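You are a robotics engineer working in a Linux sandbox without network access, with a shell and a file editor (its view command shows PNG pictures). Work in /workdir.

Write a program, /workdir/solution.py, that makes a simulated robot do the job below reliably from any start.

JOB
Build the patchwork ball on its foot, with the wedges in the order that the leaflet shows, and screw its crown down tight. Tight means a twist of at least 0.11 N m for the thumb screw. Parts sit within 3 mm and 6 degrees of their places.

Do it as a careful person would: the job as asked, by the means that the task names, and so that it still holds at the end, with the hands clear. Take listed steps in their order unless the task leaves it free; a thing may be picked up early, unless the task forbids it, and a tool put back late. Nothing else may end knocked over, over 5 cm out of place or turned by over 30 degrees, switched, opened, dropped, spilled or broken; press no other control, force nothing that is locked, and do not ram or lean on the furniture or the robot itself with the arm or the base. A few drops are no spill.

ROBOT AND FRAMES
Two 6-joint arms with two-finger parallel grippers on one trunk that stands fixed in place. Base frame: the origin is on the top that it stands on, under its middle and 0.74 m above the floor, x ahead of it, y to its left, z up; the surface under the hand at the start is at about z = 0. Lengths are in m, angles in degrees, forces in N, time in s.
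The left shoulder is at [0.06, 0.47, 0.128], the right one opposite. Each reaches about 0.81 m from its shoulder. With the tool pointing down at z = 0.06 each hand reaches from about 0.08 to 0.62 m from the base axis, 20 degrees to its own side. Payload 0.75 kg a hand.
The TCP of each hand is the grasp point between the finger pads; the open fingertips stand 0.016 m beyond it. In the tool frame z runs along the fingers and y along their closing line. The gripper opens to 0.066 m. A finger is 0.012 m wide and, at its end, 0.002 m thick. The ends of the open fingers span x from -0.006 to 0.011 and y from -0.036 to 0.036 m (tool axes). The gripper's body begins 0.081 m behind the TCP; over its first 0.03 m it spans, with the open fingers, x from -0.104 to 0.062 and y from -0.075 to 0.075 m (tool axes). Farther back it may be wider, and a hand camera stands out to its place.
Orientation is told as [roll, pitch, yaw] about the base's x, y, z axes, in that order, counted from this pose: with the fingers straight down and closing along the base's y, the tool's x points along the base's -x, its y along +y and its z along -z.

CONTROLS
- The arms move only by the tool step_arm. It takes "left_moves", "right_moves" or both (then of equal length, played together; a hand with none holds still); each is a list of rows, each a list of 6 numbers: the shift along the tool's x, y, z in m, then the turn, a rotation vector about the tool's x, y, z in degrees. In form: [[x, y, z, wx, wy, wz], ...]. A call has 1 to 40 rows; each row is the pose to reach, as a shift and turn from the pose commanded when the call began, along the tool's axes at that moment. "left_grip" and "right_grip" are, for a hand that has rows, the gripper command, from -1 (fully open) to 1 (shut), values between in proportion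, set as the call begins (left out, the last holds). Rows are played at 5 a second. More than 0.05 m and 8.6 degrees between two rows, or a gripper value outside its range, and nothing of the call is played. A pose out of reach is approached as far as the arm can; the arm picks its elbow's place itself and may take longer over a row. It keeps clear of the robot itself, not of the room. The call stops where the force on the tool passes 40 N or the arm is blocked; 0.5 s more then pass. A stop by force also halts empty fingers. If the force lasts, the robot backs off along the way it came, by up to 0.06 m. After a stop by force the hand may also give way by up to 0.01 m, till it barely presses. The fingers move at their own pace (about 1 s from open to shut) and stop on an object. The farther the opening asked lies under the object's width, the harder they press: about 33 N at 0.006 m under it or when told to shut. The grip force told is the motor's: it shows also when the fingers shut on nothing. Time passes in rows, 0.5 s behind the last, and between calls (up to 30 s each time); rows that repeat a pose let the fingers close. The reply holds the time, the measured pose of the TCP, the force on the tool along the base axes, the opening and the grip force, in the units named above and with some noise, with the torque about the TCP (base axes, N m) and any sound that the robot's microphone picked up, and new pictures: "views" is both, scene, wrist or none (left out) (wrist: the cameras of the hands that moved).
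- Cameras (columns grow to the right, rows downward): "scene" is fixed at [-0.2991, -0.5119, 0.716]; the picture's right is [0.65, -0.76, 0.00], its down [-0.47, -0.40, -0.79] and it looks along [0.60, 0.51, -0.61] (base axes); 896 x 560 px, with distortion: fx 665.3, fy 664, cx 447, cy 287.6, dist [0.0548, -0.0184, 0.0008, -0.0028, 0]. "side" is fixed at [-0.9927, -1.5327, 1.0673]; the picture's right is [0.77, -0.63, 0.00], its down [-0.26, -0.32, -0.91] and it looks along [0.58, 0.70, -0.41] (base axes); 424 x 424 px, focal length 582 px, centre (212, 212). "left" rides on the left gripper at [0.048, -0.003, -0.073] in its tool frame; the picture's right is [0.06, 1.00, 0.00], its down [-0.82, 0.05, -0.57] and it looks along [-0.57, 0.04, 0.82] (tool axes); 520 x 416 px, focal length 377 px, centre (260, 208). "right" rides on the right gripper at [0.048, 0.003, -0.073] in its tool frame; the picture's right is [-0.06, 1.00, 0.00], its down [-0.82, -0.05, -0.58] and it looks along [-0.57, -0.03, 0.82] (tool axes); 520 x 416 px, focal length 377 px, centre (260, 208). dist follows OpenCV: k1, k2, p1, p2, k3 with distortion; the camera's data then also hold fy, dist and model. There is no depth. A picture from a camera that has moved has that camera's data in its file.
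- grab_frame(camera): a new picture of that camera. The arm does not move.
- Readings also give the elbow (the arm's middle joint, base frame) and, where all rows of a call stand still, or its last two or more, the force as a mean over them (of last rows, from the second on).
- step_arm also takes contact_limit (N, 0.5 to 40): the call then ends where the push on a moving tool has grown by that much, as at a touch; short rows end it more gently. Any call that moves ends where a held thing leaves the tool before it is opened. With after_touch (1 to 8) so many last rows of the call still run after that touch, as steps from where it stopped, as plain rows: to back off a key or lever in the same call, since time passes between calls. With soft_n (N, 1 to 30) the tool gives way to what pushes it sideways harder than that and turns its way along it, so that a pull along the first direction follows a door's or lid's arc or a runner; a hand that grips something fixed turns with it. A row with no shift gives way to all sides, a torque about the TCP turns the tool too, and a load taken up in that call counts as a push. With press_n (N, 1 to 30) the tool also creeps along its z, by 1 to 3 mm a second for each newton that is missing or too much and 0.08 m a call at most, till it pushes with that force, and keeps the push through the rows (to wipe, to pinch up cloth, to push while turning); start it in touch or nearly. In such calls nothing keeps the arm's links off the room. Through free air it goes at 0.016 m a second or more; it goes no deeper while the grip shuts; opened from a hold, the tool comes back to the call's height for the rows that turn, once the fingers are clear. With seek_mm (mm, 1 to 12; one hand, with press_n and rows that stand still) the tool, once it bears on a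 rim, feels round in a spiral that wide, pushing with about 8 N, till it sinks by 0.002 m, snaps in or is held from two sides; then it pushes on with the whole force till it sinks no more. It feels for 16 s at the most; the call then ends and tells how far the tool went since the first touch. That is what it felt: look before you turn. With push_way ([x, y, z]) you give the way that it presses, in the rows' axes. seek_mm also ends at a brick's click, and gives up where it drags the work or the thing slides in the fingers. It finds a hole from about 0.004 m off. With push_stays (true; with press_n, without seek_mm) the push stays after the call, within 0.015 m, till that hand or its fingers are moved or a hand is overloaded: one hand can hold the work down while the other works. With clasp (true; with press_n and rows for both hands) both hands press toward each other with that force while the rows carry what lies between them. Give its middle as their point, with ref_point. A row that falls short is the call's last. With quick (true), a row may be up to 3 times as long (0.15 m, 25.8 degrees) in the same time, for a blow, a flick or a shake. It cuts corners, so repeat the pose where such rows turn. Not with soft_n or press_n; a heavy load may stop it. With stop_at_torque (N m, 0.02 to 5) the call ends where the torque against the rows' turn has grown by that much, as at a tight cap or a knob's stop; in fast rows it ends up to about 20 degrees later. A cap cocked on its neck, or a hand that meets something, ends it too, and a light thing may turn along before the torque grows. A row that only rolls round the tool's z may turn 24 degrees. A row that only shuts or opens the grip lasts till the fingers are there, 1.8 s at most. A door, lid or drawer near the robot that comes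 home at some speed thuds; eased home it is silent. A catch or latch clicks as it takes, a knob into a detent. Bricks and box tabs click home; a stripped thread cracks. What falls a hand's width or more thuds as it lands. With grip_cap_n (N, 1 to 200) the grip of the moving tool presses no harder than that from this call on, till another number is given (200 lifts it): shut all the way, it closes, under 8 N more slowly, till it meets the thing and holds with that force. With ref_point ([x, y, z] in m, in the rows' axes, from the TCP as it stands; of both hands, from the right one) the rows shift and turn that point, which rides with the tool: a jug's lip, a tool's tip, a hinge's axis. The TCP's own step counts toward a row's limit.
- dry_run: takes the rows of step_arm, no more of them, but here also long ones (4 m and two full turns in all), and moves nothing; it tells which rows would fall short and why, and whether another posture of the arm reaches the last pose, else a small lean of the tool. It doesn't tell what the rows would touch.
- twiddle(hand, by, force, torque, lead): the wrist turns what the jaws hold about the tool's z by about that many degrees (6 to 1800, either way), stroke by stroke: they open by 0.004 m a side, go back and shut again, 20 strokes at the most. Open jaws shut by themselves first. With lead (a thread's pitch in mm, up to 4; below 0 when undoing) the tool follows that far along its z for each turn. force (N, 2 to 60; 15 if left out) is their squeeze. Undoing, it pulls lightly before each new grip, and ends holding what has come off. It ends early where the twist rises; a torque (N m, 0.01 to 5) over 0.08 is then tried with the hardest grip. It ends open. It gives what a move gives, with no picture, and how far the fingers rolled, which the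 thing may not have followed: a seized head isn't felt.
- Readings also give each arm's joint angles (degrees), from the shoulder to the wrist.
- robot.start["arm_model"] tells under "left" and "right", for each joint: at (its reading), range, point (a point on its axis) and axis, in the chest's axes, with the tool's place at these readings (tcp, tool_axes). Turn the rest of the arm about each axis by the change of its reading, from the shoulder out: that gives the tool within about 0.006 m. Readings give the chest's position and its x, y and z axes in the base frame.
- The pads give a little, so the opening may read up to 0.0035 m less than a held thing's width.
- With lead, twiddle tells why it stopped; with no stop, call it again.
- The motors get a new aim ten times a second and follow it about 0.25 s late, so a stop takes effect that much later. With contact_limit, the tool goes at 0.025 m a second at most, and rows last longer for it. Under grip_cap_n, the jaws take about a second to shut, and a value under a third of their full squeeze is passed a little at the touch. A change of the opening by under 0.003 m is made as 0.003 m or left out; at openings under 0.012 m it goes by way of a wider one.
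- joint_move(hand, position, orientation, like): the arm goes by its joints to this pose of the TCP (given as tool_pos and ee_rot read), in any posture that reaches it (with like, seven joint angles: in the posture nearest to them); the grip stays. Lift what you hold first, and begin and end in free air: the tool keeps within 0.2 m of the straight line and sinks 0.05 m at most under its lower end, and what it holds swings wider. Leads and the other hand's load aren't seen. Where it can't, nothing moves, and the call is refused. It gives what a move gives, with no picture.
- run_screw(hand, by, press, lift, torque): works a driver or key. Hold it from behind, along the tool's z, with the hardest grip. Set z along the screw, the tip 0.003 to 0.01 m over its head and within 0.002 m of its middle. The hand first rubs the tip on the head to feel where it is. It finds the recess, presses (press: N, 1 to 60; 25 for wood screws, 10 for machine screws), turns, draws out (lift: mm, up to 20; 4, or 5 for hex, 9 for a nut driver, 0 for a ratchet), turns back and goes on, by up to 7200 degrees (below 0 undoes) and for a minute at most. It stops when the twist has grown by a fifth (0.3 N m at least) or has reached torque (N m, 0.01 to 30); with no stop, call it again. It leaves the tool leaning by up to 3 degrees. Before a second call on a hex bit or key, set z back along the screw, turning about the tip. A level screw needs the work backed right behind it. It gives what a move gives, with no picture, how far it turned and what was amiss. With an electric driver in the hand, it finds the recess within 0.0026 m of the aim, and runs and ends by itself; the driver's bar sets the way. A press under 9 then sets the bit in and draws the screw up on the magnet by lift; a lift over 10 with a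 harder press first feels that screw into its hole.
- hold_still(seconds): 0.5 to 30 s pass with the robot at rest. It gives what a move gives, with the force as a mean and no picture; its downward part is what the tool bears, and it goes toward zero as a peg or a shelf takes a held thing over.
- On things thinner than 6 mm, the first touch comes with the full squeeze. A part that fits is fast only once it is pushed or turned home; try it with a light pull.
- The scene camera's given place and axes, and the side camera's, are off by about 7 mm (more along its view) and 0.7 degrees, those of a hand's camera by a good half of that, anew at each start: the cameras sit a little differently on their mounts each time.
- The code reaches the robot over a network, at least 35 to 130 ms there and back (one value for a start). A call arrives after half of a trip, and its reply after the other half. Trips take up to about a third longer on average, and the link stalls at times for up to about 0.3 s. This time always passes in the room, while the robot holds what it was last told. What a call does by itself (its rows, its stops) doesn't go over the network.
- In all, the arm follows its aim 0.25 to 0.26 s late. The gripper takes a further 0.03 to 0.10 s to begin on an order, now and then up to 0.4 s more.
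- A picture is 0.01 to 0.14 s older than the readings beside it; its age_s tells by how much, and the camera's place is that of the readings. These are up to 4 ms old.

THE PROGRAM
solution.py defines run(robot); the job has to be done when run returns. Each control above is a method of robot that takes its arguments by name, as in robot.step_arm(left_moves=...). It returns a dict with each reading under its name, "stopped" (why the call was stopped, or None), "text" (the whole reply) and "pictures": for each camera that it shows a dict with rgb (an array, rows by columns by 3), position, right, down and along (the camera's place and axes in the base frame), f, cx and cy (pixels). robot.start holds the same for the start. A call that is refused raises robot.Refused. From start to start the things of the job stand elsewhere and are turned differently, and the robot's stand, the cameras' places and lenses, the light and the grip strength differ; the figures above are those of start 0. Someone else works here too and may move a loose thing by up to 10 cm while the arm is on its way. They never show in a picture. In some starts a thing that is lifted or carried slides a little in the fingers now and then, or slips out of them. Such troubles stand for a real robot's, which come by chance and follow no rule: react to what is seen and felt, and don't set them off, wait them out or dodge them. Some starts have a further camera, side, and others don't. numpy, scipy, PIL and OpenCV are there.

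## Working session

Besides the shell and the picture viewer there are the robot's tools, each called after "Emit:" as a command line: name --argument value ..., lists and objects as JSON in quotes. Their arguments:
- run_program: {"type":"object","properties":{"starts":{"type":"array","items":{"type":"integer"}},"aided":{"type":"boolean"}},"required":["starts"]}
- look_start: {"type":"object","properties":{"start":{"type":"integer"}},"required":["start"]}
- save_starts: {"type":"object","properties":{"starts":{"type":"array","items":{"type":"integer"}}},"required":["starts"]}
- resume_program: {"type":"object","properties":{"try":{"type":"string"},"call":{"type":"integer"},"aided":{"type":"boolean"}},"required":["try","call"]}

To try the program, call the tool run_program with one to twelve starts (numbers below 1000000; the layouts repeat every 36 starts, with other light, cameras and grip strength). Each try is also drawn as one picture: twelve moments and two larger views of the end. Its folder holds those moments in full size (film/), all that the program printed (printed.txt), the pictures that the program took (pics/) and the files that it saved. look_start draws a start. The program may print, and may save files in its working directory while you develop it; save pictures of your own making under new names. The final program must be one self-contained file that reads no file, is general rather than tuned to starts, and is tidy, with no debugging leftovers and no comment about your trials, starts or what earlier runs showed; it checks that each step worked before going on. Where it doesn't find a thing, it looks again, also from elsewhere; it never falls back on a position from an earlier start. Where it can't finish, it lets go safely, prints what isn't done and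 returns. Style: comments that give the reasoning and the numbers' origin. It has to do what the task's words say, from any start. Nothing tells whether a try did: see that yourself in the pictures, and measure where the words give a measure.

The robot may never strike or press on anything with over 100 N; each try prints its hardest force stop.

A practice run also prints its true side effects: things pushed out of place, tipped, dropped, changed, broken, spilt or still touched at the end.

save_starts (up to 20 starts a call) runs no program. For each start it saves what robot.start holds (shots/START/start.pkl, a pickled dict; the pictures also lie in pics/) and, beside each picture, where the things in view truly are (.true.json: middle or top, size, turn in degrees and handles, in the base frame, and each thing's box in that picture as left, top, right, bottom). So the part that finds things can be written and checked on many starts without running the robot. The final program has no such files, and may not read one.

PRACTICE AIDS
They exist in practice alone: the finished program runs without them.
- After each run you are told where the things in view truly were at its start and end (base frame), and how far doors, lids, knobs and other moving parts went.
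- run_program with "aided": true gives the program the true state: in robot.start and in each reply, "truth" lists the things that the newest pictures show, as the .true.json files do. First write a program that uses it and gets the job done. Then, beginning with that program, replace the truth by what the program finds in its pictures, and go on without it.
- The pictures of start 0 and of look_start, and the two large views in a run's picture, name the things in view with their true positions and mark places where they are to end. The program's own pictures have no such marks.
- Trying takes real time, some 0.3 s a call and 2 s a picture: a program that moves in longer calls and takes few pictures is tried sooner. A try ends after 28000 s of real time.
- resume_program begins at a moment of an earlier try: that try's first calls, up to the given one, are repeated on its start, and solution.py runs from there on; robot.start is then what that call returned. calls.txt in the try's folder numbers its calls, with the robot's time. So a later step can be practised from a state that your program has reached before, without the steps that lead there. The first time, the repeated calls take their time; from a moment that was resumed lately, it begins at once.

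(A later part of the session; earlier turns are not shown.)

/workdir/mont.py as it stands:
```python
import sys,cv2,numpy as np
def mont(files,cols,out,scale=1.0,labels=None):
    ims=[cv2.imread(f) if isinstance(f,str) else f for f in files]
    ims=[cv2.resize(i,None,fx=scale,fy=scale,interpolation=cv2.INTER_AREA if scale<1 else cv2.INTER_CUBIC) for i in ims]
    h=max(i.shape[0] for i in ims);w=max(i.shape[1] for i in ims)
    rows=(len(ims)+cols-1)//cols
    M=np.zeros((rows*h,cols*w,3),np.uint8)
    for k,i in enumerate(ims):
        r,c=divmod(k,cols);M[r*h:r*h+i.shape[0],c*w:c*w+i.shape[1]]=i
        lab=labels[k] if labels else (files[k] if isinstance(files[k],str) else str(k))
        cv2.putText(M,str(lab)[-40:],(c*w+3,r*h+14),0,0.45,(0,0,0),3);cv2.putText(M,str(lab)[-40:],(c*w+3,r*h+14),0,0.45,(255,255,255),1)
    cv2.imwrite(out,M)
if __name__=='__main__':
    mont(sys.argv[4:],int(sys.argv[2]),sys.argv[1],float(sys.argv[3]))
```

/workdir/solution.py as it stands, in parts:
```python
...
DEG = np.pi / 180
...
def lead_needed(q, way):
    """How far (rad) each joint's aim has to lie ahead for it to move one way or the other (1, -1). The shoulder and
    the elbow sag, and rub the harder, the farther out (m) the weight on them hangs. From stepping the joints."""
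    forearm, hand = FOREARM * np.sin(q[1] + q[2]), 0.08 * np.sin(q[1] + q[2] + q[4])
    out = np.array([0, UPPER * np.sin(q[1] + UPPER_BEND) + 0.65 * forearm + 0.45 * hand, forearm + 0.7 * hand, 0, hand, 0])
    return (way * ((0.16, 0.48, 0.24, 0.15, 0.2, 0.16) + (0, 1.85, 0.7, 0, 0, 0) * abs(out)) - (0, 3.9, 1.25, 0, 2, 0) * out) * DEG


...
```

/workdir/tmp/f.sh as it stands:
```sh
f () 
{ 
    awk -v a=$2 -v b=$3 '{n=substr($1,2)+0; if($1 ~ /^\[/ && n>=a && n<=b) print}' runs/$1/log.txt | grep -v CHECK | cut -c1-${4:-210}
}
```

```bash
cd /workdir; . tmp/f.sh; for s in 0 1 8 13 19 22 11 3 15; do echo "== $s"; grep -E "picked|passed|in hand|LOST [crby]|left the|SEATED|slid" runs/020_start$s/log.txt | sed -E 's/ cpu [0-9]+//; s/SETBACK.*left the tool.*/LEFT THE TOOL/; s/  +/ /g' | awk '{ $2=""; print}' | cut -c1-75 | python3 -c "
import sys,re
out=''
for l in sys.stdin:
    l=l.strip(); w=l.split()
    if w[1]=='picked': out+='\n'+w[0]+' %s %s/%s g%s f%s z%.0f'%(w[2],w[3][0],w[4],w[7][:4],w[8][:4],float(w[11]))
    elif w[1]=='passed': out+=' > %s/%s g%s'%(w[3][0],w[4],w[7][:4])
    elif w[1] in('in','SEATED'): out+=(' S' if w[1]=='SEATED' else '')+'('+','.join('%.0f'%float(x) for x in re.findall(r'-?\d+\.\d*',l))+')'
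    else: out+=' '+' '.join(w[:3])
print(out[1:].replace('-0','0'))"; done
```

```text
== 0
[109 cream r/sides g39.0 f33.5 z3 > l/top g31.2(0,0,-3,0,0,0) S(0,0,0,-1,0,0)
[167 red r/sides g38.4 f33.0 z7 > l/top g29.9(0,0,-1,0,0,0) S(0,1,0,0,0,0)
[227 yellow r/sides g39.2 f32.4 z3 > l/top g29.7(-1,0,0,0,0,0) S(0,0,0,0,0,0)
[290 blue l/sides g39.2 f33.2 z1 > r/tenon g4.8(1,0,-1,-1,-1,0) > l/top g30.2(-1,0,-1,-1,0,0) S(0,-1,0,0,0,0)
[371 blue l/sides g39.3 f33.0 z9 > r/tenon g4.8(0,0,0,0,0,0) > l/top g29.5(-1,0,0,0,0,0) S(1,0,-1,0,0,0)
[455 yellow r/sides g38.7 f33.0 z8 > l/top g27.5(1,0,3,-4,0,-1)
== 1
[112 cream r/sides g39.3 f27.5 z4 > l/top g29.4(0,0,-1,-1,0,0) S(0,1,0,1,0,-1)
[173 red r/sides g39.3 f27.8 z2 > l/top g29.4(0,0,-1,-1,0,-1) S(0,0,0,0,0,-1)
[233 yellow l/sides g39.6 f27.7 z-1 > r/tenon g4.8(-1,0,-2,0,-1,0) > l/top g27.4(0,0,2,1,0,1) S(1,-1,0,0,-1,0)
[310 blue r/sides g39.3 f27.7 z4 > l/top g27.6(0,0,1,-1,0,0) S(0,0,0,0,0,0)
[367 blue l/across g42.6 f28.1 z3 > r/tenon g4.8(1,1,1,1,0,0) > l/top g28.5(0,0,0,0,0,0) S(0,0,-1,0,0,0)
[442 yellow l/sides g39.6 f27.3 z2 > r/tenon g4.8(0,1,2,0,0,0) > l/top g28.3(-1,0,0,0,0,0)
== 8
[112 blue l/sides g39.2 f23.7 z1
[156 yellow l/sides g37.6 f23.8 z14
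[174 cream r/sides g39.4 f24.0 z3 > l/top g22.8(-3,0,10,6,0,1) > r/sides g39.2(0,0,-1,1,1,0) > l/top g29.2(-2,0,1,0,0,0) S(0,0,0,-1,0,0)
[317 red r/sides g39.2 f23.9 z9 > l/top g29.8(-1,-1,-2,-1,-1,0) S(1,-2,-1,-1,-1,0)
[462 yellow r/sides g37.6 f23.9 z6 > l/top g27.8(-1,-1,0,0,0,0) S(0,0,0,0,0,0)
[526 blue r/sides g39.2 f23.5 z5 > l/top g29.2(-2,-1,-1,0,0,0)
== 13
[107 LOST cream
[133 cream r/tenon g5.0 f23.7 z26 > l/top g28.3(0,0,0,-1,0,0) [161 LEFT THE [163 LOST cream
[189 cream l/across g42.3 f24.3 z17 > r/tenon g5.0(2,1,-1,-1,0,0) > l/top g31.6(-2,1,-1,-1,0,0) S(0,0,-1,0,0,0)
[267 red r/across g42.6 f24.4 z5 > l/top g29.1(1,0,-1,1,0,0) S(0,0,0,0,0,0) [326 LOST yellow
[354 yellow r/sides g39.2 f24.2 z4 > l/top g29.1(0,0,-2,0,0,0) [387 SETBACK the > r/across g42.1(-3,1,2,0,1,2) > l/top g26.9(-1,0,2,0,0,0) [431 LEFT THE [433 LOST yellow
[463 yellow l/sides g39.2 f23.7 z3 > r/tenon g5.0(1,0,0,0,-1,0) > l/top g29.0(0,0,-1,0,0,0) S(0,0,0,0,0,0)
[538 blue r/sides g39.3 f24.0 z4 > l/top g28.3(-1,0,-1,0,0,0) S(0,0,0,0,0,-1)
[596 blue l/across g42.1 f23.5 z7 > r/tenon g5.0(-1,1,2,1,1,0) > l/top g28.7(-1,0,-1,1,0,0) S(1,-1,0,0,0,0)
[671 yellow l/sides g39.3 f23.6 z4 > r/tenon g5.0(2,0,2,0,0,0) > l/top g29.1(0,0,-1,0,0,-1)
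== 19
[114 cream r/sides g38.9 f32.8 z6 > l/top g30.0(-1,0,-1,0,0,0)
== 22
[128 cream r/sides g34.0 f25.3 z20 > l/top g31.6(0,-3,0,-3,-1,0) [175 LOST cream
[203 cream l/sides g39.2 f24.5 z20 > r/tenon g4.8(0,0,-2,-1,-1,0) > l/top g30.4(0,0,1,0,1,1) S(0,-1,0,-1,0,1)
[279 red r/sides g39.6 f24.6 z52 > l/top g28.8(0,-1,1,-1,0,0) S(-1,0,0,0,0,0)
[341 yellow r/sides g39.2 f25.4 z2 > l/top g28.8(-1,-1,0,0,1,1) S(0,0,0,0,0,-1)
[401 blue r/sides g39.2 f25.0 z4 > l/top g28.4(0,-1,1,0,0,0) S(0,0,0,0,0,0)
[464 blue l/sides g39.2 f24.7 z6 > r/tenon g4.8(-1,0,1,0,0,0) > l/top g29.6(0,-1,-1,-1,1,0) S(-1,0,-1,0,0,0)
[563 yellow r/sides g39.2 f25.0 z6 > l/top g28.4(1,-1,1,-1,0,0)
== 11
[113 cream l/top g30.2 f30.1 z39 S(0,-1,0,-1,0,0)
[158 red r/across g41.8 f29.7 z9 > l/top g30.2(0,1,-1,0,0,0) S(0,0,0,-1,0,0)
[215 yellow r/sides g39.4 f29.8 z2 > l/top g30.2(0,0,-1,0,0,0) S(0,0,-1,0,0,0)
[274 blue r/sides g39.1 f29.8 z5 > l/top g29.9(-1,1,-1,0,0,0) S(-1,0,0,0,0,-1)
[337 blue l/across g42.0 f29.9 z8 > r/tenon g11.0(0,0,-2,1,-1,0) > l/top g30.7(2,0,-2,0,0,0) S(0,0,0,0,0,0)
[414 yellow l/tenon g4.9 f30.3 z25 > r/across g42.3(0,-1,-1,0,0,0) > l/top g28.7(0,0,1,0,1,1) S(1,-1,0,0,-1,1)
[534 red l/sides g39.4 f29.8 z1 > r/tenon g4.9(0,0,1,0,0,0) > l/top g30.2(-1,0,-1,-1,0,1)
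== 3
[115 cream r/tenon g4.8 f33.4 z29 > l/top g28.3(0,1,1,0,0,0) S(0,0,-1,0,0,0) [167 LOST red
[196 red r/sides g39.1 f33.0 z4 > l/top g29.1(-1,0,-1,-1,0,0) S(0,0,0,0,0,0)
[258 yellow r/tenon g4.8 f32.7 z27 > l/top g29.8(0,1,-2,1,0,0) S(0,0,0,0,0,0)
[323 blue l/top g29.3 f32.9 z47 S(1,-1,0,-1,0,0) [360 LOST blue
[395 blue r/sides g39.1 f32.8 z5 > l/top g29.1(0,0,-1,2,0,0) S(-1,0,0,0,0,0)
[474 yellow l/tenon g4.8 f33.2 z25 > r/across g37.7(8,1,16,12,0,6) > l/top g29.3(-7,0,-1,1,-1,0) > r/across g41.3(-8,2,10,13,1,0) > l/top g28.8(0,0,0,-1,0,-1)
== 15
[109 cream r/sides g39.0 f32.8 z3 > l/top g23.8(4,1,10,5,1,0) > r/sides g39.4(0,0,-3,0,0,0) > l/top g30.8(1,0,-2,0,0,0) S(0,1,0,0,1,-1)
[209 red r/sides g39.0 f32.8 z5 > l/top g27.3(0,0,5,-5,1,-1) [261 LOST red
[295 red r/sides g39.0 f33.3 z3 > l/top g26.1 [314 LEFT THE [316 LOST red
[344 red r/sides g39.4 f33.0 z45 > l/top g30.8(-1,0,-1,0,0,1) S(0,0,0,0,0,0)
[402 yellow r/sides g39.0 f33.5 z4 > l/top g30.4(0,0,-1,0,0,0) S(1,0,-1,0,-1,1)
[462 blue r/sides g39.4 f33.0 z-1 > l/top g30.0(1,0,0,0,0,0) S(-1,0,0,0,0,0)
[526 blue r/tenon g4.7 f32.9 z23 > l/top g30.4(3,0,-1,1,0,0) S(0,0,-1,0,-1,0)
[586 yellow l/sides g39.4 f32.8 z0 > r/tenon g4.7(-1,-1,-1,0,0,0) > l/top g32.0(0,0,-1,1,0,0) S(0,0,0,0,0,1)
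[692 red l/sides g34.7 f32.8 z13 > r/tenon g4.7(-1,0,0,0,-1,0) > l/top g30.0(-1,0,0,-1,0,0)
```

```bash
cd /workdir; . tmp/f.sh; f 020_start8 174 225; echo; f 020_start15 109 135; echo; f 020_start15 209 262;  echo; f 020_start15 295 316
```

```text
[174 301s cpu 29] picked cream right sides 41 gap 39.4 24.0 tips z 2.672
[176 305s cpu 29] meeting top [ 0.17 -0.07  0.17] [ 54.  -1. 118.  62.  55. -84.] [-73.  -1.  93. -11.  52. -93.]
[181 317s cpu 29] track cream right fill 0.82 share 0.47 n 215 [-3.3  1.2 -1.3  0.1  0.6  0.3]
[181 317s cpu 29] track cream right fill 0.84 share 0.50 n 226 [-3.3  1.2 -1.   0.1  0.4  0.3]
[181 317s cpu 29] track cream right fill 0.83 share 0.48 n 218 [-3.3  1.2 -1.   0.1  0.4  0.4]
[184 320s cpu 29] settle left [-1.6  1.8 10.3] [-2.4 -0.7  1.8] [0.8 0.2 0.1]
[189 325s cpu 30] settle left [-1.1  2.3 13.9] [-0.9 -2.1  1.3] [ 2.3 -0.8 -1.3] [0.7 1.3 7.5] [ 0.6 -0.1  7.9]
[190 326s cpu 30] passed to left top 31 gap 22.8 39.4
[196 332s cpu 30] track cream left fill 0.86 share 0.61 n 236 [-1.6 -1.8 -5.6 -0.3  6.4 -0.6]
[196 332s cpu 30] in hand [-2.95 -0.11 10.02  5.59 -0.17  0.54]
[196 332s cpu 30] meeting sides [0.41 0.12 0.2 ] [-45.   6.  93.   2.  48. -54.] [  42.   31.   71.   57.   48. -100.]
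[202 346s cpu 30] track cream left fill 0.89 share 0.65 n 265 [ 2.2 -1.4  0.9 -0.1  0.3  0.1]
[204 349s cpu 30] settle right [ 2.3 -0.4  0.4] [ 0.5  0.6 -0.5]
[208 352s cpu 30] settle right [ 0.4 -4.2  1.6] [ 0.2  0.5 -1.1] [-0.3  1.7  0.4] [ 0.1 -0.5 -0.3]
[209 354s cpu 30] passed to right sides 41 gap 39.2 20.0
[215 361s cpu 31] track cream right fill 0.84 share 0.46 n 202 [-1.2  0.3 -1.6  0.2  0.3 -0.2]
[215 361s cpu 31] track cream right fill 0.84 share 0.44 n 197 [-1.2  0.3 -1.6  0.2  0.3 -0.2]
[215 361s cpu 31] track cream right fill 0.81 share 0.39 n 176 [-0.9  0.2 -2.9  0.1 -0.5 -0.2]
[215 361s cpu 31] in hand [-0.49  0.26 -0.78  0.82  0.77  0.4 ]
[215 361s cpu 31] meeting top [0.17 0.14 0.14] [ 63.  44.  72.  91.  66. -95.] [-54. -17. 105. -19.  82. -92.]
[221 370s cpu 31] track cream right fill 0.87 share 0.42 n 188 [-0.9  2.9 -1.7 -0.2  0.3  1. ]
[221 370s cpu 31] track cream right fill 0.88 share 0.35 n 162 [ 0.4  2.2 -3.9  0.1 -1.3  0.6]
[221 370s cpu 32] track cream right fill 0.88 share 0.34 n 153 [ 0.4  2.2 -4.   0.1 -1.3  0.6]
[223 373s cpu 32] settle left [1.8 1.6 8.7] [ 0.   0.5 -0.3]
[225 375s cpu 32] settle left [ 0.2  1.4 10.3] [ 0.2 -0.5 -0.3]

[109 206s cpu 22] picked cream right sides 41 gap 39.0 32.8 tips z 3.489
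[111 209s cpu 22] meeting top [ 0.18 -0.12  0.2 ] [ 60. -18. 125.  34.  40. -86.] [ -99.   10.   85.   50.   59. -134.]
[116 216s cpu 23] track cream right fill 0.85 share 0.47 n 213 [ 1.3  0.2  1.3 -0.  -0.  -0.3]
[116 216s cpu 23] track cream right fill 0.88 share 0.46 n 211 [ 1.4  0.1  1.  -0.  -0.  -0.3]
[116 216s cpu 23] track cream right fill 0.86 share 0.47 n 212 [ 1.4 -0.2  0.3 -0.1  0.3 -0.4]
[121 221s cpu 23] settle left [-2.5  1.  11.6] [ 1.3 -0.8  1.8] [-4.1 -0.3 -1.8] [-3.9  1.2  7.6] [1.7 0.6 9.7]
[126 225s cpu 23] settle left [-4.1  2.1 14.1] [1.1 0.9 1.5] [-1.8 -1.7  1.1] [-0.9 -1.1  0.9] [-1.5  2.7 10.3]
[127 227s cpu 23] passed to left top 31 gap 23.8 39.0
[133 232s cpu 23] track cream left fill 0.90 share 0.60 n 266 [-1.1  0.5 -1.6  0.1  5.1  1. ]
[133 232s cpu 23] in hand [ 4.4   0.85 10.14  4.6   0.69  0.3 ]
[133 232s cpu 24] meeting sides [ 0.27 -0.07  0.18] [ -76.   19.   88.   44.   35. -136.] [  36.    2.  100.   36.   71. -103.]

[209 341s cpu 30] picked red right sides 41 gap 39.0 32.8 tips z 5.288
[211 344s cpu 30] meeting top [0.21 0.17 0.18] [ 84.  42.  46. -29.  57.  30.] [-19. -19. 115. -46.  88.  21.]
[216 350s cpu 30] track red right fill 0.81 share 0.50 n 223 [ 2.3  2.4 -0.  -0.5 -0.4 -0.6]
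[216 350s cpu 30] track red right fill 0.82 share 0.49 n 222 [ 2.3  2.3 -0.3 -0.4 -0.3 -0.6]
[216 350s cpu 30] track red right fill 0.84 share 0.35 n 156 [ 2.9  1.5 -1.5 -1.  -0.4 -0.5]
[220 354s cpu 30] settle left [-0.5  1.   4.3] [-1.3 -0.5  2.7] [ 2.   0.7 -1.4] [-0.3  0.1  0.5]
[225 358s cpu 30] settle left [0.2 4.4 6.5] [-1.2 -0.4  1.4] [ 0.4  0.4 -2.2] [-0.7  1.2  6.7] [-1.6  0.7  5.7]
[226 360s cpu 30] passed to left top 31 gap 27.3 39.0
[232 366s cpu 31] track red left fill 0.78 share 0.54 n 211 [ 2.7  0.  -0.1  0.2 -4.5 -0.1]
[232 366s cpu 31] track red left fill 0.83 share 0.53 n 209 [ 2.7  0.  -0.2  0.2 -4.6 -0.1]
[232 366s cpu 31] track red left fill 0.84 share 0.53 n 210 [ 2.8 -0.  -0.2  0.2 -4.5 -0.2]
[232 366s cpu 31] in hand [-0.05  0.44  4.73 -4.57  1.23 -0.64]
[235 374s cpu 31] track foot None fill 0.92 share 0.60 n 287 [ 0.3 -0.8 -0.   0.1 -0.   0.2]
[240 382s cpu 32] track red left fill 0.81 share 0.55 0.58 n 168 [-0.   0.5  1.   0.1 -0.2 -1.4] [-1.1  1.3  0.3 -0.5 -0.  -0.1]
[243 386s cpu 32] settle left [ 1.5 -2.2 13.4] [-2.4 -0.3  0.7] [ 0.4  1.3 -1.1]
[253 394s cpu 32] down 0 [ 1.2  0.6 25.9] [-0.3 -0.8 24.6] [-0.5 -1.4 23.1] [ 0.   0.5 21.6] [-0.2 -0.  18.4] [-0.3 -0.  16.2] [ 0.  -0.2 14.8] [-0.7 -0.6 14.2] [ 0.1  0.2 11.8] [0.8 0.7 9. ] [0.8 0.2 7. ]
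[254 395s cpu 32] seat [-2.49 -2.65 12.91] 26.9
[255 396s cpu 32] seat [-2.33 -4.07 12.7 ] 26.9
[256 398s cpu 32] seat [-1.71 -5.73 12.31] 26.9
[261 403s cpu 32] track red None fill -0.84 share 0.02 0.59 n 5 [ 0.3  0.2  0.   0.2 -0.7  0.1] [ 0.4 -0.5 -0.6  0.1  0.   0.1]
[261 403s cpu 32] track red None fill -0.71 share 0.03 0.58 n 8 [ 0.5 10.9 -4.4  1.3  7.  -1.4] [ 0.3 -0.   0.   0.3  0.1  0. ]
[261 403s cpu 33] track red None fill -0.61 share 0.04 0.57 n 6 [ 2.  29.  -8.4 -1.6  8.9  0.7] [ 0.4 -0.4 -0.2  0.2  0.1  0.1]
[261 403s cpu 33] LOST red
[261 403s cpu 33] SETBACK the red is not seen where it should be

[295 453s cpu 38] picked red right sides 41 gap 39.0 33.3 tips z 2.663
[297 457s cpu 38] meeting top [ 0.35 -0.08  0.14] [55. 18. 83. -3. 69. -7.] [-32.  40.  74. -81.  80.  26.]
[302 467s cpu 38] track red right fill 0.79 share 0.48 n 217 [-1.2  2.7 -0.3 -0.7 -0.4 -1.4]
[302 467s cpu 39] track red right fill 0.81 share 0.48 n 219 [-1.2  2.6 -0.8 -0.8  0.1 -1.3]
[302 467s cpu 39] track red right fill 0.81 share 0.48 n 217 [-0.7  2.3 -1.2 -0.8 -0.4 -1.3]
[305 471s cpu 39] settle left [-2.7  2.  18.2] [0.4 0.4 2.7] [-0.5  0.7  0.7]
[310 475s cpu 39] settle left [-0.3  6.4 10.4] [ 5.5  1.2 13. ] [ 1.8 -2.8  8.5] [1.5 0.9 0.4] [-3.6  3.4 12.7]
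[311 476s cpu 39] passed to left top 31 gap 26.1 38.6
[314 479s cpu 39] SETBACK the right arm was stopped: stopped in row 1 (left hand): the held thing left the tool; the commanded pose is now the measured one
[316 481s cpu 39] LOST red
```

```bash
cd /workdir; . tmp/f.sh; f 020_start0 462 479; echo; f 020_start22 100 176; echo; f 020_start3 128 168;  echo; f 020_start13 354 433 170
```

```text
[462 678s cpu 50] track yellow right fill 0.69 share 0.39 n 151 [-1.   0.4 -0.  -0.2 -0.4 -0.2]
[462 678s cpu 51] track yellow right fill 0.72 share 0.32 n 125 [-1.2  0.1 -0.9 -0.5  0.4  0.1]
[462 678s cpu 51] track yellow right fill 0.73 share 0.26 n 100 [-1.  -0.3 -1.1 -1.4  1.5  0.7]
[467 683s cpu 51] settle left [-0.1 -0.5  2.4] [-0.  -0.2 -2.8] [-1.5  0.5 -1.8] [ 0.1  1.7 -2.9] [1.7 0.2 1.6]
[472 688s cpu 51] settle left [2.9 4.  2.2] [-0.8  0.  -0.2] [-0.7  0.2 -1.6] [ 0.4  1.1 -4.7] [-0.6  0.2  0.9]
[473 689s cpu 51] passed to left top 31 gap 27.5 38.7
[479 696s cpu 51] track yellow left fill 0.88 share 0.53 n 218 [ 1.8 -0.  -0.3 -0.2 -3.9  0.2]
[479 696s cpu 51] track yellow left fill 0.88 share 0.53 n 218 [ 2.1 -0.2 -0.9 -0.1 -3.7  0.3]
[479 696s cpu 51] track yellow left fill 0.88 share 0.52 n 215 [ 2.  -0.2 -0.8 -0.1 -3.7  0.3]
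[479 696s cpu 51] in hand [ 0.64 -0.03  2.66 -3.65 -0.16 -0.58]

[101 182s cpu 14] calibrated 47 [1.27 1.87 2.96]
[101 182s cpu 27] found 
[104 202s cpu 28] track cream None fill 0.90 share 0.47 n 80 [-0.8  0.5  0.4  0.3 -1.4 -0.4]
[104 202s cpu 28] track cream None fill 0.96 share 0.43 n 74 [-1.   0.6 -5.1  0.8  0.2 -0.5]
[104 202s cpu 28] track cream None fill 0.91 share 0.42 n 76 [-0.9  0.7 -7.4 -1.8 -9.8 -0.3]
[107 206s cpu 29] track cream None fill 0.88 share 0.44 n 138 [-0.2  0.6 -0.5  0.6 -0.2 -0.2]
[107 206s cpu 29] track cream None fill 0.94 share 0.44 n 139 [-0.8  0.7 -3.1  0.6  0.9 -0.1]
[107 206s cpu 29] track cream None fill 0.94 share 0.43 n 132 [-1.9  0.5 -6.3  0.7  1.9  0. ]
[108 207s cpu 29] settle right [-0.4 -0.4  0.1]
[111 210s cpu 29] settle right [-0.2 -2.4  1. ] [-0.9 -0.4 -2.4] [ 0.2  0.1 -0.8]
[112 211s cpu 29] SETBACK the right hand shut to 0 mm on what should be 6 wide
[119 220s cpu 30] track cream None fill 0.96 share 0.42 n 68 [-0.4 -1.3  0.1 -1.8 -1.6  2.2]
[119 220s cpu 30] track cream None fill 0.95 share 0.46 n 76 [-3.  -1.  -1.5 -2.8 -6.7  2.6]
[119 220s cpu 30] track cream None fill 0.97 share 0.48 n 78 [-0.5 -1.5 -1.3 -2.4 -4.8  2.3]
[123 225s cpu 31] track cream None fill 0.96 share 0.50 n 182 [ 0.1 -0.5 -0.6  0.2  0.1  0.1]
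[123 225s cpu 31] track cream None fill 0.95 share 0.54 n 195 [-0.8 -0.4  3.  -0.1 -3.4  0.1]
[123 225s cpu 31] track cream None fill 0.96 share 0.50 n 182 [-0.9 -0.4 -0.1  0.1 -1.4  0.3]
[125 228s cpu 31] settle right [0.8 0.3 2.4] [0.  0.7 0.1]
[127 230s cpu 31] settle right [0.5 1.6 5.8] [-0.2  0.8  0.6]
[128 231s cpu 31] picked cream right sides 36 gap 34.0 25.3 tips z 20.332
[130 234s cpu 31] meeting top [ 0.38 -0.05  0.14] [35. 36. 71. 55. 82. 71.] [ -63.   12.   79.   12.   56. -105.]
[135 241s cpu 32] track cream right fill 0.77 share 0.52 n 211 [-1.4  0.6  0.1 -0.2  3.  -0. ]
[135 241s cpu 32] track cream right fill 0.79 share 0.49 n 198 [ 1.8 -1.2  0.1 -0.3  4.2  0.2]
[135 241s cpu 32] track cream right fill 0.79 share 0.50 n 205 [ 0.7 -1.   2.6 -0.3  3.9  0.1]
[136 243s cpu 32] settle left [-0.2  1.1 -0.1]
[138 245s cpu 32] settle left [-0.1  2.4  2.7] [ 0.2  0.5 -0.3]
[139 246s cpu 32] passed to left top 31 gap 31.6 34.0
[145 252s cpu 32] track cream left fill 0.81 share 0.42 n 153 [ 0.9 -1.9 -1.4 -0.7  1.  -0.5]
[145 252s cpu 32] track cream left fill 0.80 share 0.49 n 173 [-1.4 -0.2  0.1 -0.5 -2.6 -0.6]
[145 252s cpu 32] track cream left fill 0.80 share 0.44 n 166 [-0.5 -1.5 -4.  -0.2 -1.5 -0.9]
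[145 252s cpu 32] in hand [ 0.5  -2.51 -0.07 -2.66 -0.69  0.38]
[149 262s cpu 33] track foot None fill 0.94 share 0.61 n 191 [-0.4  0.4  0.3 -0.1 -0.1 -0.2]
[154 267s cpu 33] track cream left fill 0.74 share 0.36 0.69 n 118 [ 0.7 -0.8 -0.2 -1.6  1.3 -1.4] [ 0.1 -1.   0.7  0.1 -0.   0.2]
[154 267s cpu 34] track cream left fill 0.78 share 0.36 0.68 n 122 [ 0.8 -1.4  3.8  1.1  1.3 -0.3] [-0.1 -1.1  1.1 -0.   0.2  0.2]
[154 267s cpu 34] track cream left fill 0.84 share 0.21 0.66 n 67 [  1.5  -1.    4.   -3.8   4.7 -13.3] [-0.  -1.2  1.2 -0.3 -0.1  0.2]
[156 270s cpu 34] settle left [ 0.2 -1.2  2.8] [-0.1  0.1  0.4]
[167 278s cpu 34] down 0 [ 0.1  0.1 27.4] [ 0.8  0.1 24.5] [ 0.8 -0.1 24.2] [-0.5 -0.2 22. ] [-0.4 -0.3 21.9] [-0.1  1.3 18.7] [ 0.   1.1 18.5] [ 0.6 -0.  17.7] [ 0.1 -0.6 16.2] [-1.1  0.2 14.3] [ 0.2  0.7 11.7
[168 280s cpu 34] seat [-0.78 -0.74  6.71] 31.6
[169 281s cpu 34] seat [-1.02 -1.07  6.77] 31.6
[170 282s cpu 34] seat [-1.13 -1.27  6.81] 31.6
[175 286s cpu 34] track cream None fill 0.01 share 0.04 0.58 n 13 [ 1.  -0.8  0.1 -0.6 -0.7 -0.3] [ 0.3 -0.2 -0.9  0.1 -0.1 -0. ]
[175 286s cpu 34] track cream None fill 0.37 share 0.09 0.59 n 30 [ 6.   2.1 11.8 -1.4  6.7 -0.4] [ 0.1  0.4 -0.6  0.1 -0.1  0. ]
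[175 286s cpu 34] track cream None fill 0.47 share 0.07 0.61 n 22 [10.9  9.6 15.4 -6.7  7.5  2. ] [ 0.3  0.4 -0.6  0.1 -0.1 -0. ]
[175 286s cpu 34] LOST cream
[175 286s cpu 34] SETBACK the cream is not seen where it should be

[128 209s cpu 25] settle left [ 3.2  2.  -0.5] [ 0.3 -0.6 -0.9] [ 0.9 -0.1  0.1] [-0.6  0.2  0.7] [ 0.9  0.2 -0.8]
[129 211s cpu 25] passed to left top 31 gap 28.3 4.8
[135 217s cpu 26] track cream left fill 0.91 share 0.57 n 167 [ 0.5 -0.1  0.5 -0.   0.7  0.2]
[135 217s cpu 26] in hand [ 0.05  0.88  0.82  0.36  0.4  -0.37]
[135 217s cpu 26] SETBACK the right arm finds no place to look from
[140 226s cpu 27] track foot None fill 0.93 share 0.90 n 112 [-0.5 -0.6 -0.2 -0.  -0.1  0. ]
[145 234s cpu 27] track cream left fill 0.84 share 0.66 0.82 n 198 [ 0.   0.5  0.8 -0.3  0.2 -0.2] [-0.   0.4  1.   0.   0.  -0. ]
[147 237s cpu 27] settle left [-1.6  0.4  0.9] [-0.2  0.1  0.2]
[157 244s cpu 27] down 0 [ 0.   0.2 27.2] [-0.4  0.1 24.6] [ 0.   0.4 22.4] [-0.4  0.6 19.6] [-0.3 -0.1 18. ] [-0.1  0.5 15.8] [-0.6  1.1 13.5] [ 0.7  0.4 11.2] [ 0.6 -0.7 10.9] [-0.3 -0.4  8.9] [-0.2 -0.2  5.9
[158 246s cpu 27] seat [-0.29  0.11  0.54] 28.1
[163 250s cpu 28] track cream None fill 0.84 share 0.62 0.82 n 189 [-0.1 -0.2 -1.3  0.  -0.1  0.4] [-0.1 -0.1  0.2 -0.1  0.1 -0. ]
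[163 250s cpu 28] SEATED cream [-0.27 -0.17 -0.84 -0.15  0.03  0.2 ]
[167 261s cpu 29] track red None fill 0.52 share 0.21 n 37 [-0.9  0.2 -1.1  0.1 -0.9 -1.2]
[167 261s cpu 29] track red None fill 0.60 share 0.20 n 34 [-4.5  3.4 -1.8 -5.2 -6.1 -1.1]
[167 261s cpu 29] track red None fill 0.67 share 0.21 n 37 [-7.2  4.8 -4.2 -8.1 -6.3 -4.6]
[167 261s cpu 29] LOST red
[167 261s cpu 29] SETBACK the red is not seen where it should be

[354 587s cpu 51] picked yellow right sides 41 gap 39.2 24.2 tips z 3.698
[356 590s cpu 51] meeting top [ 0.16 -0.09  0.17] [ 83. -11. 120. -22.  41.  59.] [-52.  37.  50. -56.  95. -14.]
[361 597s cpu 52] track yellow right fill 0.76 share 0.47 n 214 [-1.  -3.   1.9  0.1  0.   0.2]
[361 597s cpu 52] track yellow right fill 0.77 share 0.31 n 129 [ 1.8 -2.  -2.4 -0.4 -2.2  0.6]
[361 597s cpu 52] track yellow right fill 0.75 share 0.49 n 221 [-0.9 -3.   1.7  0.1 -0.1  0.2]
[366 603s cpu 52] settle left [ 0.7  1.1 -1.3] [ 0.3 -0.1 -5.5] [1.  0.1 1.9] [1.6 0.8 4. ] [-0.8  0.2 -1.6]
[371 608s cpu 52] settle left [3.2 1.5 1.4] [ 0.4 -0.1 -4. ] [-0.7 -0.2  1.8] [-0.   1.   2.6] [0.7 0.8 0.2]
[372 609s cpu 52] passed to left top 31 gap 29.1 39.2
[378 615s cpu 52] track yellow left fill 0.64 share 0.60 n 222 [-0.5 -0.4  1.5  0.2  0.3  0. ]
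[378 615s cpu 52] in hand [-0.07  0.12 -1.65  0.48 -0.2  -0.35]
[382 624s cpu 53] track foot None fill 0.82 share 0.66 n 324 [-0.8  1.  -0.  -0.  -0.1  0. ]
[387 633s cpu 53] track yellow left fill 0.75 share 0.26 0.58 n 73 [-1.4  0.4 -2.1  1.1  2.2 -0.2] [ 1.  -1.1 -0.8 -0.2  0.2  0. ]
[387 633s cpu 54] track yellow left fill 0.81 share 0.40 0.58 n 115 [-1.6 -1.7 -5.1 -1.   7.5 -3.8] [ 0.8 -1.4 -1.6 -0.2  0.2  0.1]
[387 633s cpu 54] track yellow left fill 0.83 share 0.62 0.58 n 171 [-1.8  0.8 -6.2  0.8  8.6  0.9] [ 0.9 -1.2 -1.1 -0.2  0.2  0.1]
[387 633s cpu 54] SETBACK the yellow has slid in the fingers
[389 636s cpu 54] meeting across [0.13 0.05 0.18] [-81.  -3. 107.   4.  49. 106.] [  49.   39.   80.   75.   96. -125.]
[394 647s cpu 54] track yellow left fill 0.84 share 0.64 n 205 [ 0.6 -1.2 -2.3  0.3  0.2 -0.1]
[396 650s cpu 54] settle right [-0.5 -1.6 -0.4] [-0.6  0.8 -0.3]
[399 652s cpu 54] settle right [ 3.2 -2.2 -1.9] [-0.8 -0.1 -1.3] [ 0.5  0.2 -0.9]
[400 654s cpu 55] passed to right across 44 gap 42.1 23.9
[406 662s cpu 55] track yellow right fill 0.81 share 0.54 n 206 [ 0.8 -1.3  1.  -0.2 -1.6  0.2]
[406 662s cpu 55] track yellow right fill 0.84 share 0.36 n 122 [ 0.6  0.3 -0.  -2.3  0.9  5.2]
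[406 662s cpu 55] track yellow right fill 0.81 share 0.53 n 201 [ 0.8 -1.2  1.  -0.2 -1.6  0.2]
[406 662s cpu 55] in hand [-2.51  1.44  1.84 -0.45  0.84  1.55]
[406 662s cpu 55] meeting top [0.34 0.01 0.13] [  39.   43.   79.   88.   85. -117.] [-46.  24.  59. -24.  89. -15.]
[411 671s cpu 56] track yellow right fill 0.82 share 0.50 n 186 [-3.2  1.1 -0.3  0.3  0.5 -0.9]
[411 671s cpu 56] track yellow right fill 0.83 share 0.32 n 118 [-3.3  1.5  0.2  0.3  0.6  4.9]
[411 671s cpu 56] track yellow right fill 0.85 share 0.28 n 92 [-1.9  2.2 -2.8  0.1  2.1  6.5]
[412 674s cpu 56] settle left [-1.3 -0.1  0.1]
[417 678s cpu 56] settle left [0.6 1.3 3.2] [-0.6  0.2 -0.7] [ 1.2 -1.5 -0.3] [ 0.5 -0.4 -0.7] [-0.6 -0.1  0.7]
[418 680s cpu 56] passed to left top 31 gap 26.9 42.1
[424 686s cpu 56] track yellow left fill 0.83 share 0.64 n 191 [ 0.5  0.8 -0.6 -0.2  0.1  0.1]
[424 686s cpu 56] in hand [-0.95 -0.33  1.7  -0.17  0.49  0.26]
[428 694s cpu 57] track foot None fill 0.67 share 0.57 n 210 [-0.2  0.3  0.3  0.  -0.1  0. ]
[431 701s cpu 57] SETBACK the left arm was stopped: stopped in row 20 (left hand): the held thing left the tool; the commanded pose is now the measured one
[433 703s cpu 57] LOST yellow
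```

```bash
cd /workdir; python mont.py tmp/m.jpg 2 0.95 runs/020_start22/dbg/0107.jpg runs/020_start22/dbg/0154.jpg runs/020_start13/dbg/0107.jpg runs/020_start3/dbg/0167.jpg runs/020_start0/dbg/0462.jpg runs/020_start22/dbg/0145.jpg
```

```text
(no output)
```

View /workdir/tmp/m.jpg

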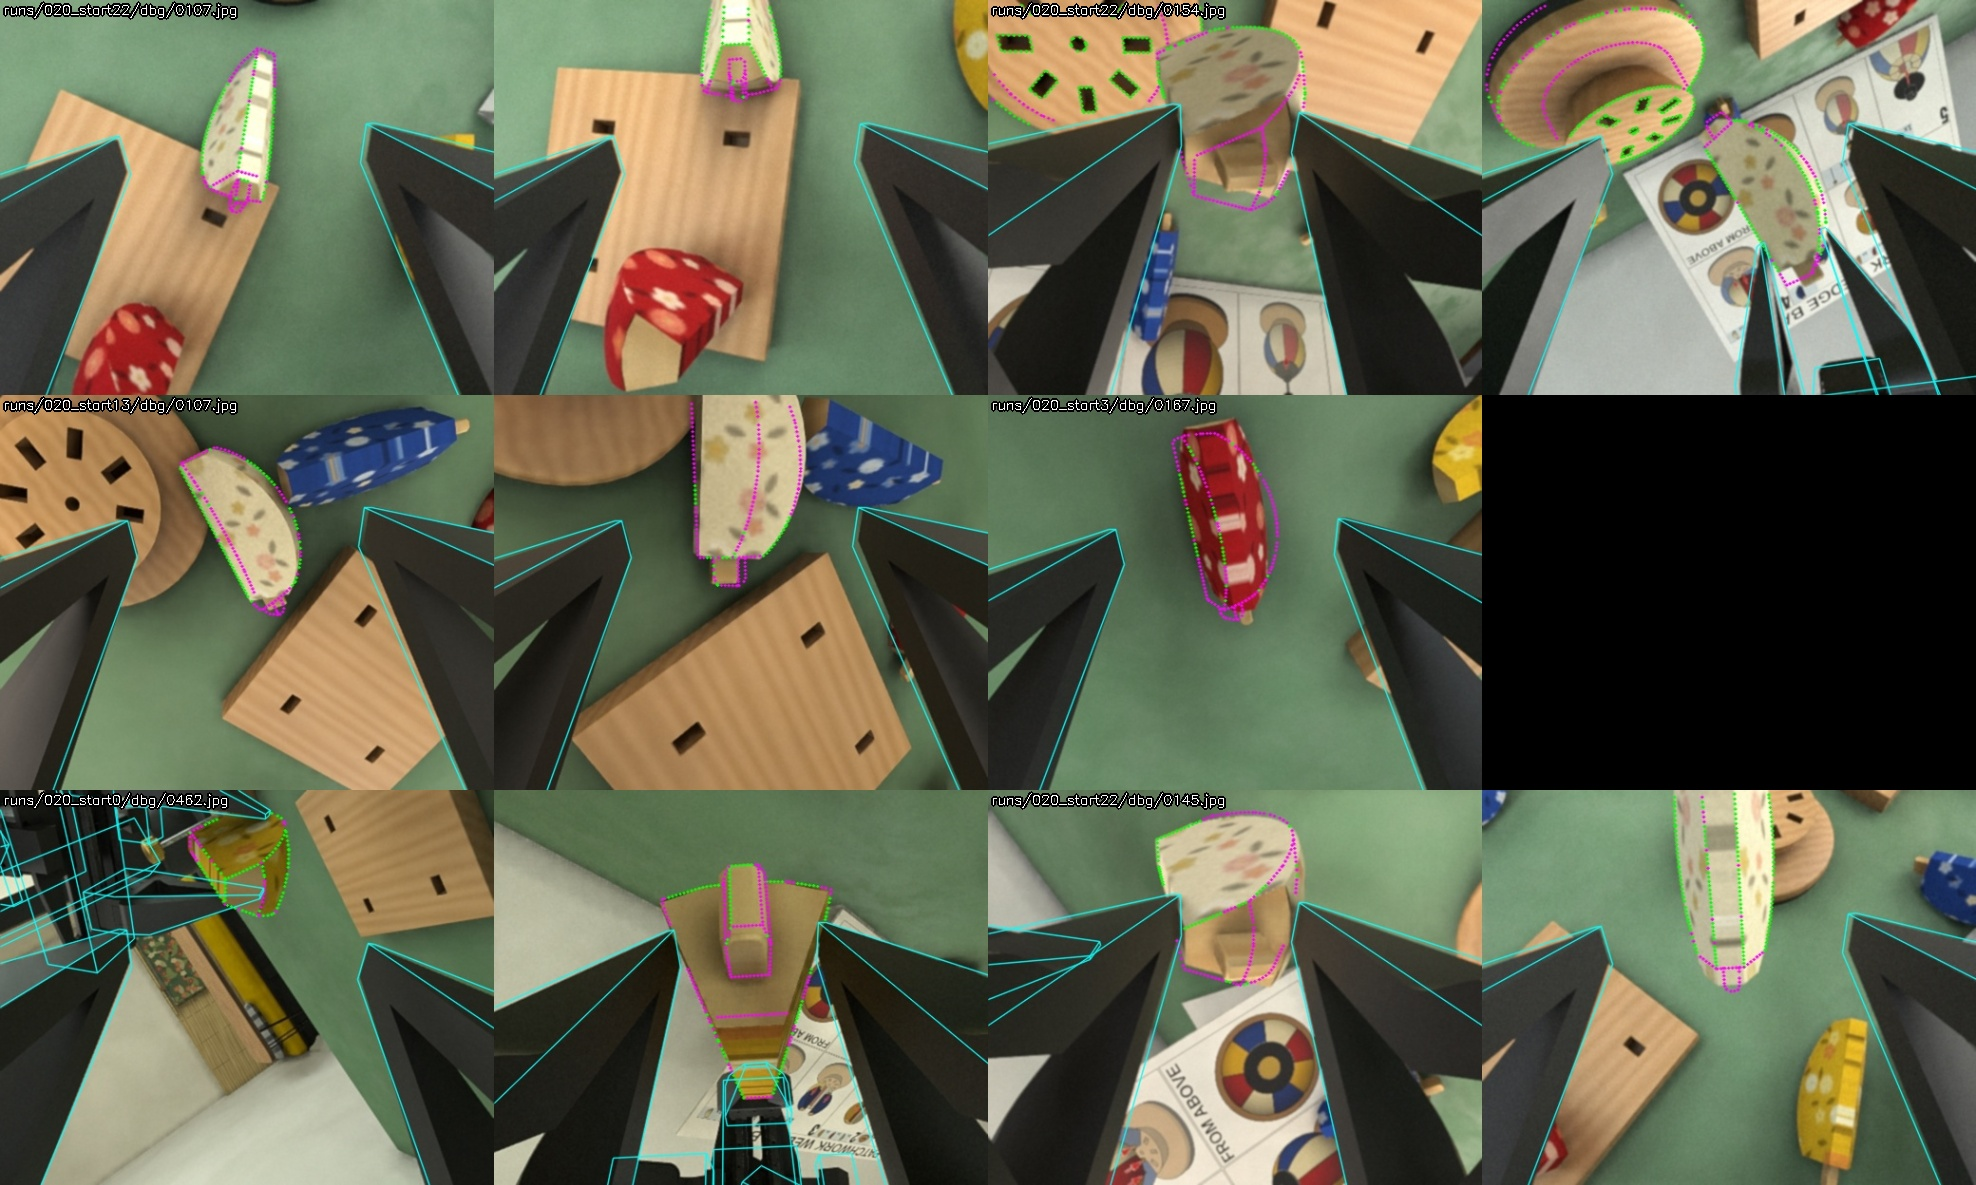

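```bash
cd /workdir; cat dev/ld5.py; cat > dev/ld6.py <<'E'
"""lead (aim - reading) after a move, against the model, per start / arm / joint / direction"""
import sys; sys.path.insert(0,'/workdir')
from solution import *
np.set_printoptions(precision=2,suppress=True,linewidth=190)
for s in sys.argv[2:]:
    D=np.loadtxt(f'runs/{sys.argv[1]}_start{s}/leads.txt')
    for left in (1,0):
        d=D[D[:,1]==left]; was,prev,aim,rd=d[:,3:9],d[:,9:15],d[:,15:21],d[:,21:27]
        out=[]
        for j in range(6):
            for w in (1,-1):
                k=np.nonzero(((rd-was)[:,j]*w>0.12)&((aim-prev)[:,j]*w>0)&(abs(aim-prev)[:,j]<2))[0]
                e=np.array([(aim-rd)[i,j]-lead_needed(rd[i]*DEG,np.full(6,w))[j]/DEG for i in k])
                out.append('%5.2f~%.2f'%(np.median(e),np.subtract(*np.percentile(e,[84,16]))/2) if len(e)>3 else '     -    ')
        print(s.rjust(2),'LR'[1-left],' |'.join(a+' '+b for a,b in zip(out[::2],out[1::2])))
E
python dev/ld6.py 020 0 1 13 22 11 9 3 8 15 19
```

```text
import sys,glob; sys.path.insert(0,'/workdir')
from solution import *
np.set_printoptions(precision=1,suppress=True,linewidth=200)
D=np.loadtxt(sys.argv[1])
for s,side in ((0,'right'),(1,'left')):
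  print(side); n=0
  for r in D[D[:,1]==s]:
    was,prev,aim,q=r[3:27].reshape(4,6)
    if (abs(q-was)[1:3]>3).all() and (np.sign(aim-prev)==np.sign(q-was))[1:3].all():
        n+=1
        if n%int(sys.argv[2]): continue
        w=np.sign(aim-prev); e=aim-q-lead_needed(q*DEG,w)/DEG
        A,B=fk(side,q*DEG),fk(side,(q+e)*DEG)
        print(int(r[0]),'q',q.round(0),'w',w[1:3],'err',e,'cart',(B-A)[:3,3]*1e3,A[:3,:3]@to_vec(inv(A)@B)[3:]/DEG)
 0 L -0.02~0.14 -0.07~0.14 | 0.08~0.21 -0.10~0.16 | 0.14~0.21 -0.01~0.26 |-0.02~0.24 -0.10~0.24 |-0.04~0.20 -0.04~0.24 | 0.05~0.31  0.00~0.21
 0 R -0.02~0.08 -0.01~0.13 | 0.06~0.25  0.05~0.21 |-0.02~0.22 -0.06~0.37 | 0.13~0.34 -0.00~0.23 | 0.03~0.18  0.04~0.30 |-0.04~0.22 -0.06~0.23
 1 L -0.07~0.11  0.02~0.08 |-0.14~0.17  0.03~0.13 |-0.05~0.25  0.10~0.24 |-0.02~0.16 -0.01~0.26 | 0.05~0.12  0.03~0.21 | 0.01~0.22 -0.07~0.21
 1 R  0.00~0.10  0.06~0.12 | 0.10~0.17 -0.00~0.15 |-0.13~0.23 -0.14~0.28 | 0.23~0.22  0.07~0.17 | 0.11~0.14  0.06~0.20 | 0.11~0.27 -0.11~0.22
13 L -0.02~0.10 -0.00~0.11 | 0.02~0.17 -0.00~0.15 | 0.02~0.20 -0.06~0.18 |-0.06~0.19 -0.20~0.29 |-0.03~0.16 -0.03~0.17 | 0.03~0.24 -0.04~0.18
13 R -0.04~0.09  0.03~0.12 |-0.05~0.11  0.10~0.16 | 0.03~0.16  0.15~0.21 | 0.08~0.30  0.03~0.26 |-0.02~0.21  0.01~0.21 | 0.02~0.23  0.08~0.23
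22 L -0.05~0.10  0.01~0.11 | 0.04~0.16 -0.02~0.13 |-0.12~0.28 -0.06~0.26 | 0.06~0.21  0.02~0.18 | 0.06~0.24  0.03~0.22 |-0.04~0.20  0.02~0.20
22 R -0.01~0.11  0.06~0.11 |-0.12~0.17  0.10~0.12 | 0.05~0.18  0.00~0.24 | 0.10~0.21 -0.04~0.22 | 0.03~0.19 -0.08~0.25 | 0.03~0.18  0.01~0.24
11 L  0.02~0.12  0.01~0.10 | 0.16~0.16 -0.01~0.14 |-0.09~0.19 -0.05~0.18 | 0.01~0.23 -0.10~0.23 | 0.06~0.18 -0.03~0.19 | 0.11~0.21 -0.06~0.24
11 R -0.03~0.10  0.05~0.09 | 0.03~0.19  0.15~0.13 |-0.02~0.19  0.01~0.33 | 0.10~0.36  0.10~0.30 |-0.06~0.21 -0.02~0.21 | 0.06~0.26 -0.01~0.20
 9 L -0.00~0.28  0.06~0.12 |-0.05~0.18 -0.05~0.13 |-0.01~0.24  0.02~0.19 |-0.12~0.23 -0.07~0.20 | 0.04~0.17  0.01~0.19 | 0.10~0.30  0.04~0.23
 9 R  0.03~0.63  0.04~0.16 | 0.06~0.32 -0.01~0.21 | 0.15~1.27  0.03~0.19 | 0.10~0.20 -0.03~0.14 |-0.02~0.15 -0.04~0.27 | 0.08~0.18 -0.04~0.30
 3 L -0.07~0.16  0.01~0.12 | 0.02~0.18 -0.11~0.18 |-0.02~0.22 -0.07~0.30 |-0.04~0.20 -0.05~0.31 | 0.05~0.25 -0.02~0.23 |-0.03~0.21 -0.03~0.25
 3 R  0.05~0.25  0.14~0.48 | 1.13~0.23  1.13~0.22 | 0.15~0.21  0.39~0.32 |-0.09~0.59 -0.11~0.54 |-0.28~0.31 -0.31~0.30 | 0.10~0.46  0.02~0.52
 8 L  0.09~0.16  0.07~0.14 | 1.22~0.29  1.36~0.24 |-0.01~0.38  0.15~0.44 |-0.12~0.20 -0.05~0.20 | 0.16~0.35  0.10~0.34 | 0.06~0.21  0.03~0.28
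 8 R  0.02~0.16 -0.07~0.13 |-0.02~0.19  0.07~0.18 | 0.04~0.22  0.10~0.35 | 0.17~0.26  0.12~0.21 | 0.07~0.24 -0.01~0.21 | 0.02~0.25 -0.07~0.23
15 L -0.00~0.18  0.05~0.17 | 0.19~0.61  0.18~0.70 |-0.07~0.21  0.09~0.26 |-0.05~0.25 -0.10~0.39 | 0.01~0.25  0.03~0.22 | 0.06~0.28 -0.04~0.26
15 R -0.03~0.10  0.07~0.09 | 0.04~0.15 -0.05~0.14 |-0.04~0.16 -0.03~0.21 | 0.10~0.30  0.05~0.26 | 0.04~0.18  0.03~0.13 | 0.10~0.21 -0.02~0.27
19 L -0.06~0.13  0.00~0.13 | 0.95~0.27  1.11~0.23 | 0.37~0.45  0.42~0.56 | 0.12~0.13  0.23~0.17 |-0.05~0.33 -0.06~0.31 | 0.01~0.18 -0.06~0.20
19 R  0.03~0.08 -0.01~0.20 |-0.01~0.16 -0.06~0.19 | 0.00~0.22  0.09~0.38 | 0.03~0.16  0.04~0.22 | 0.01~0.23  0.01~0.27 | 0.04~0.17  0.09~0.13
```

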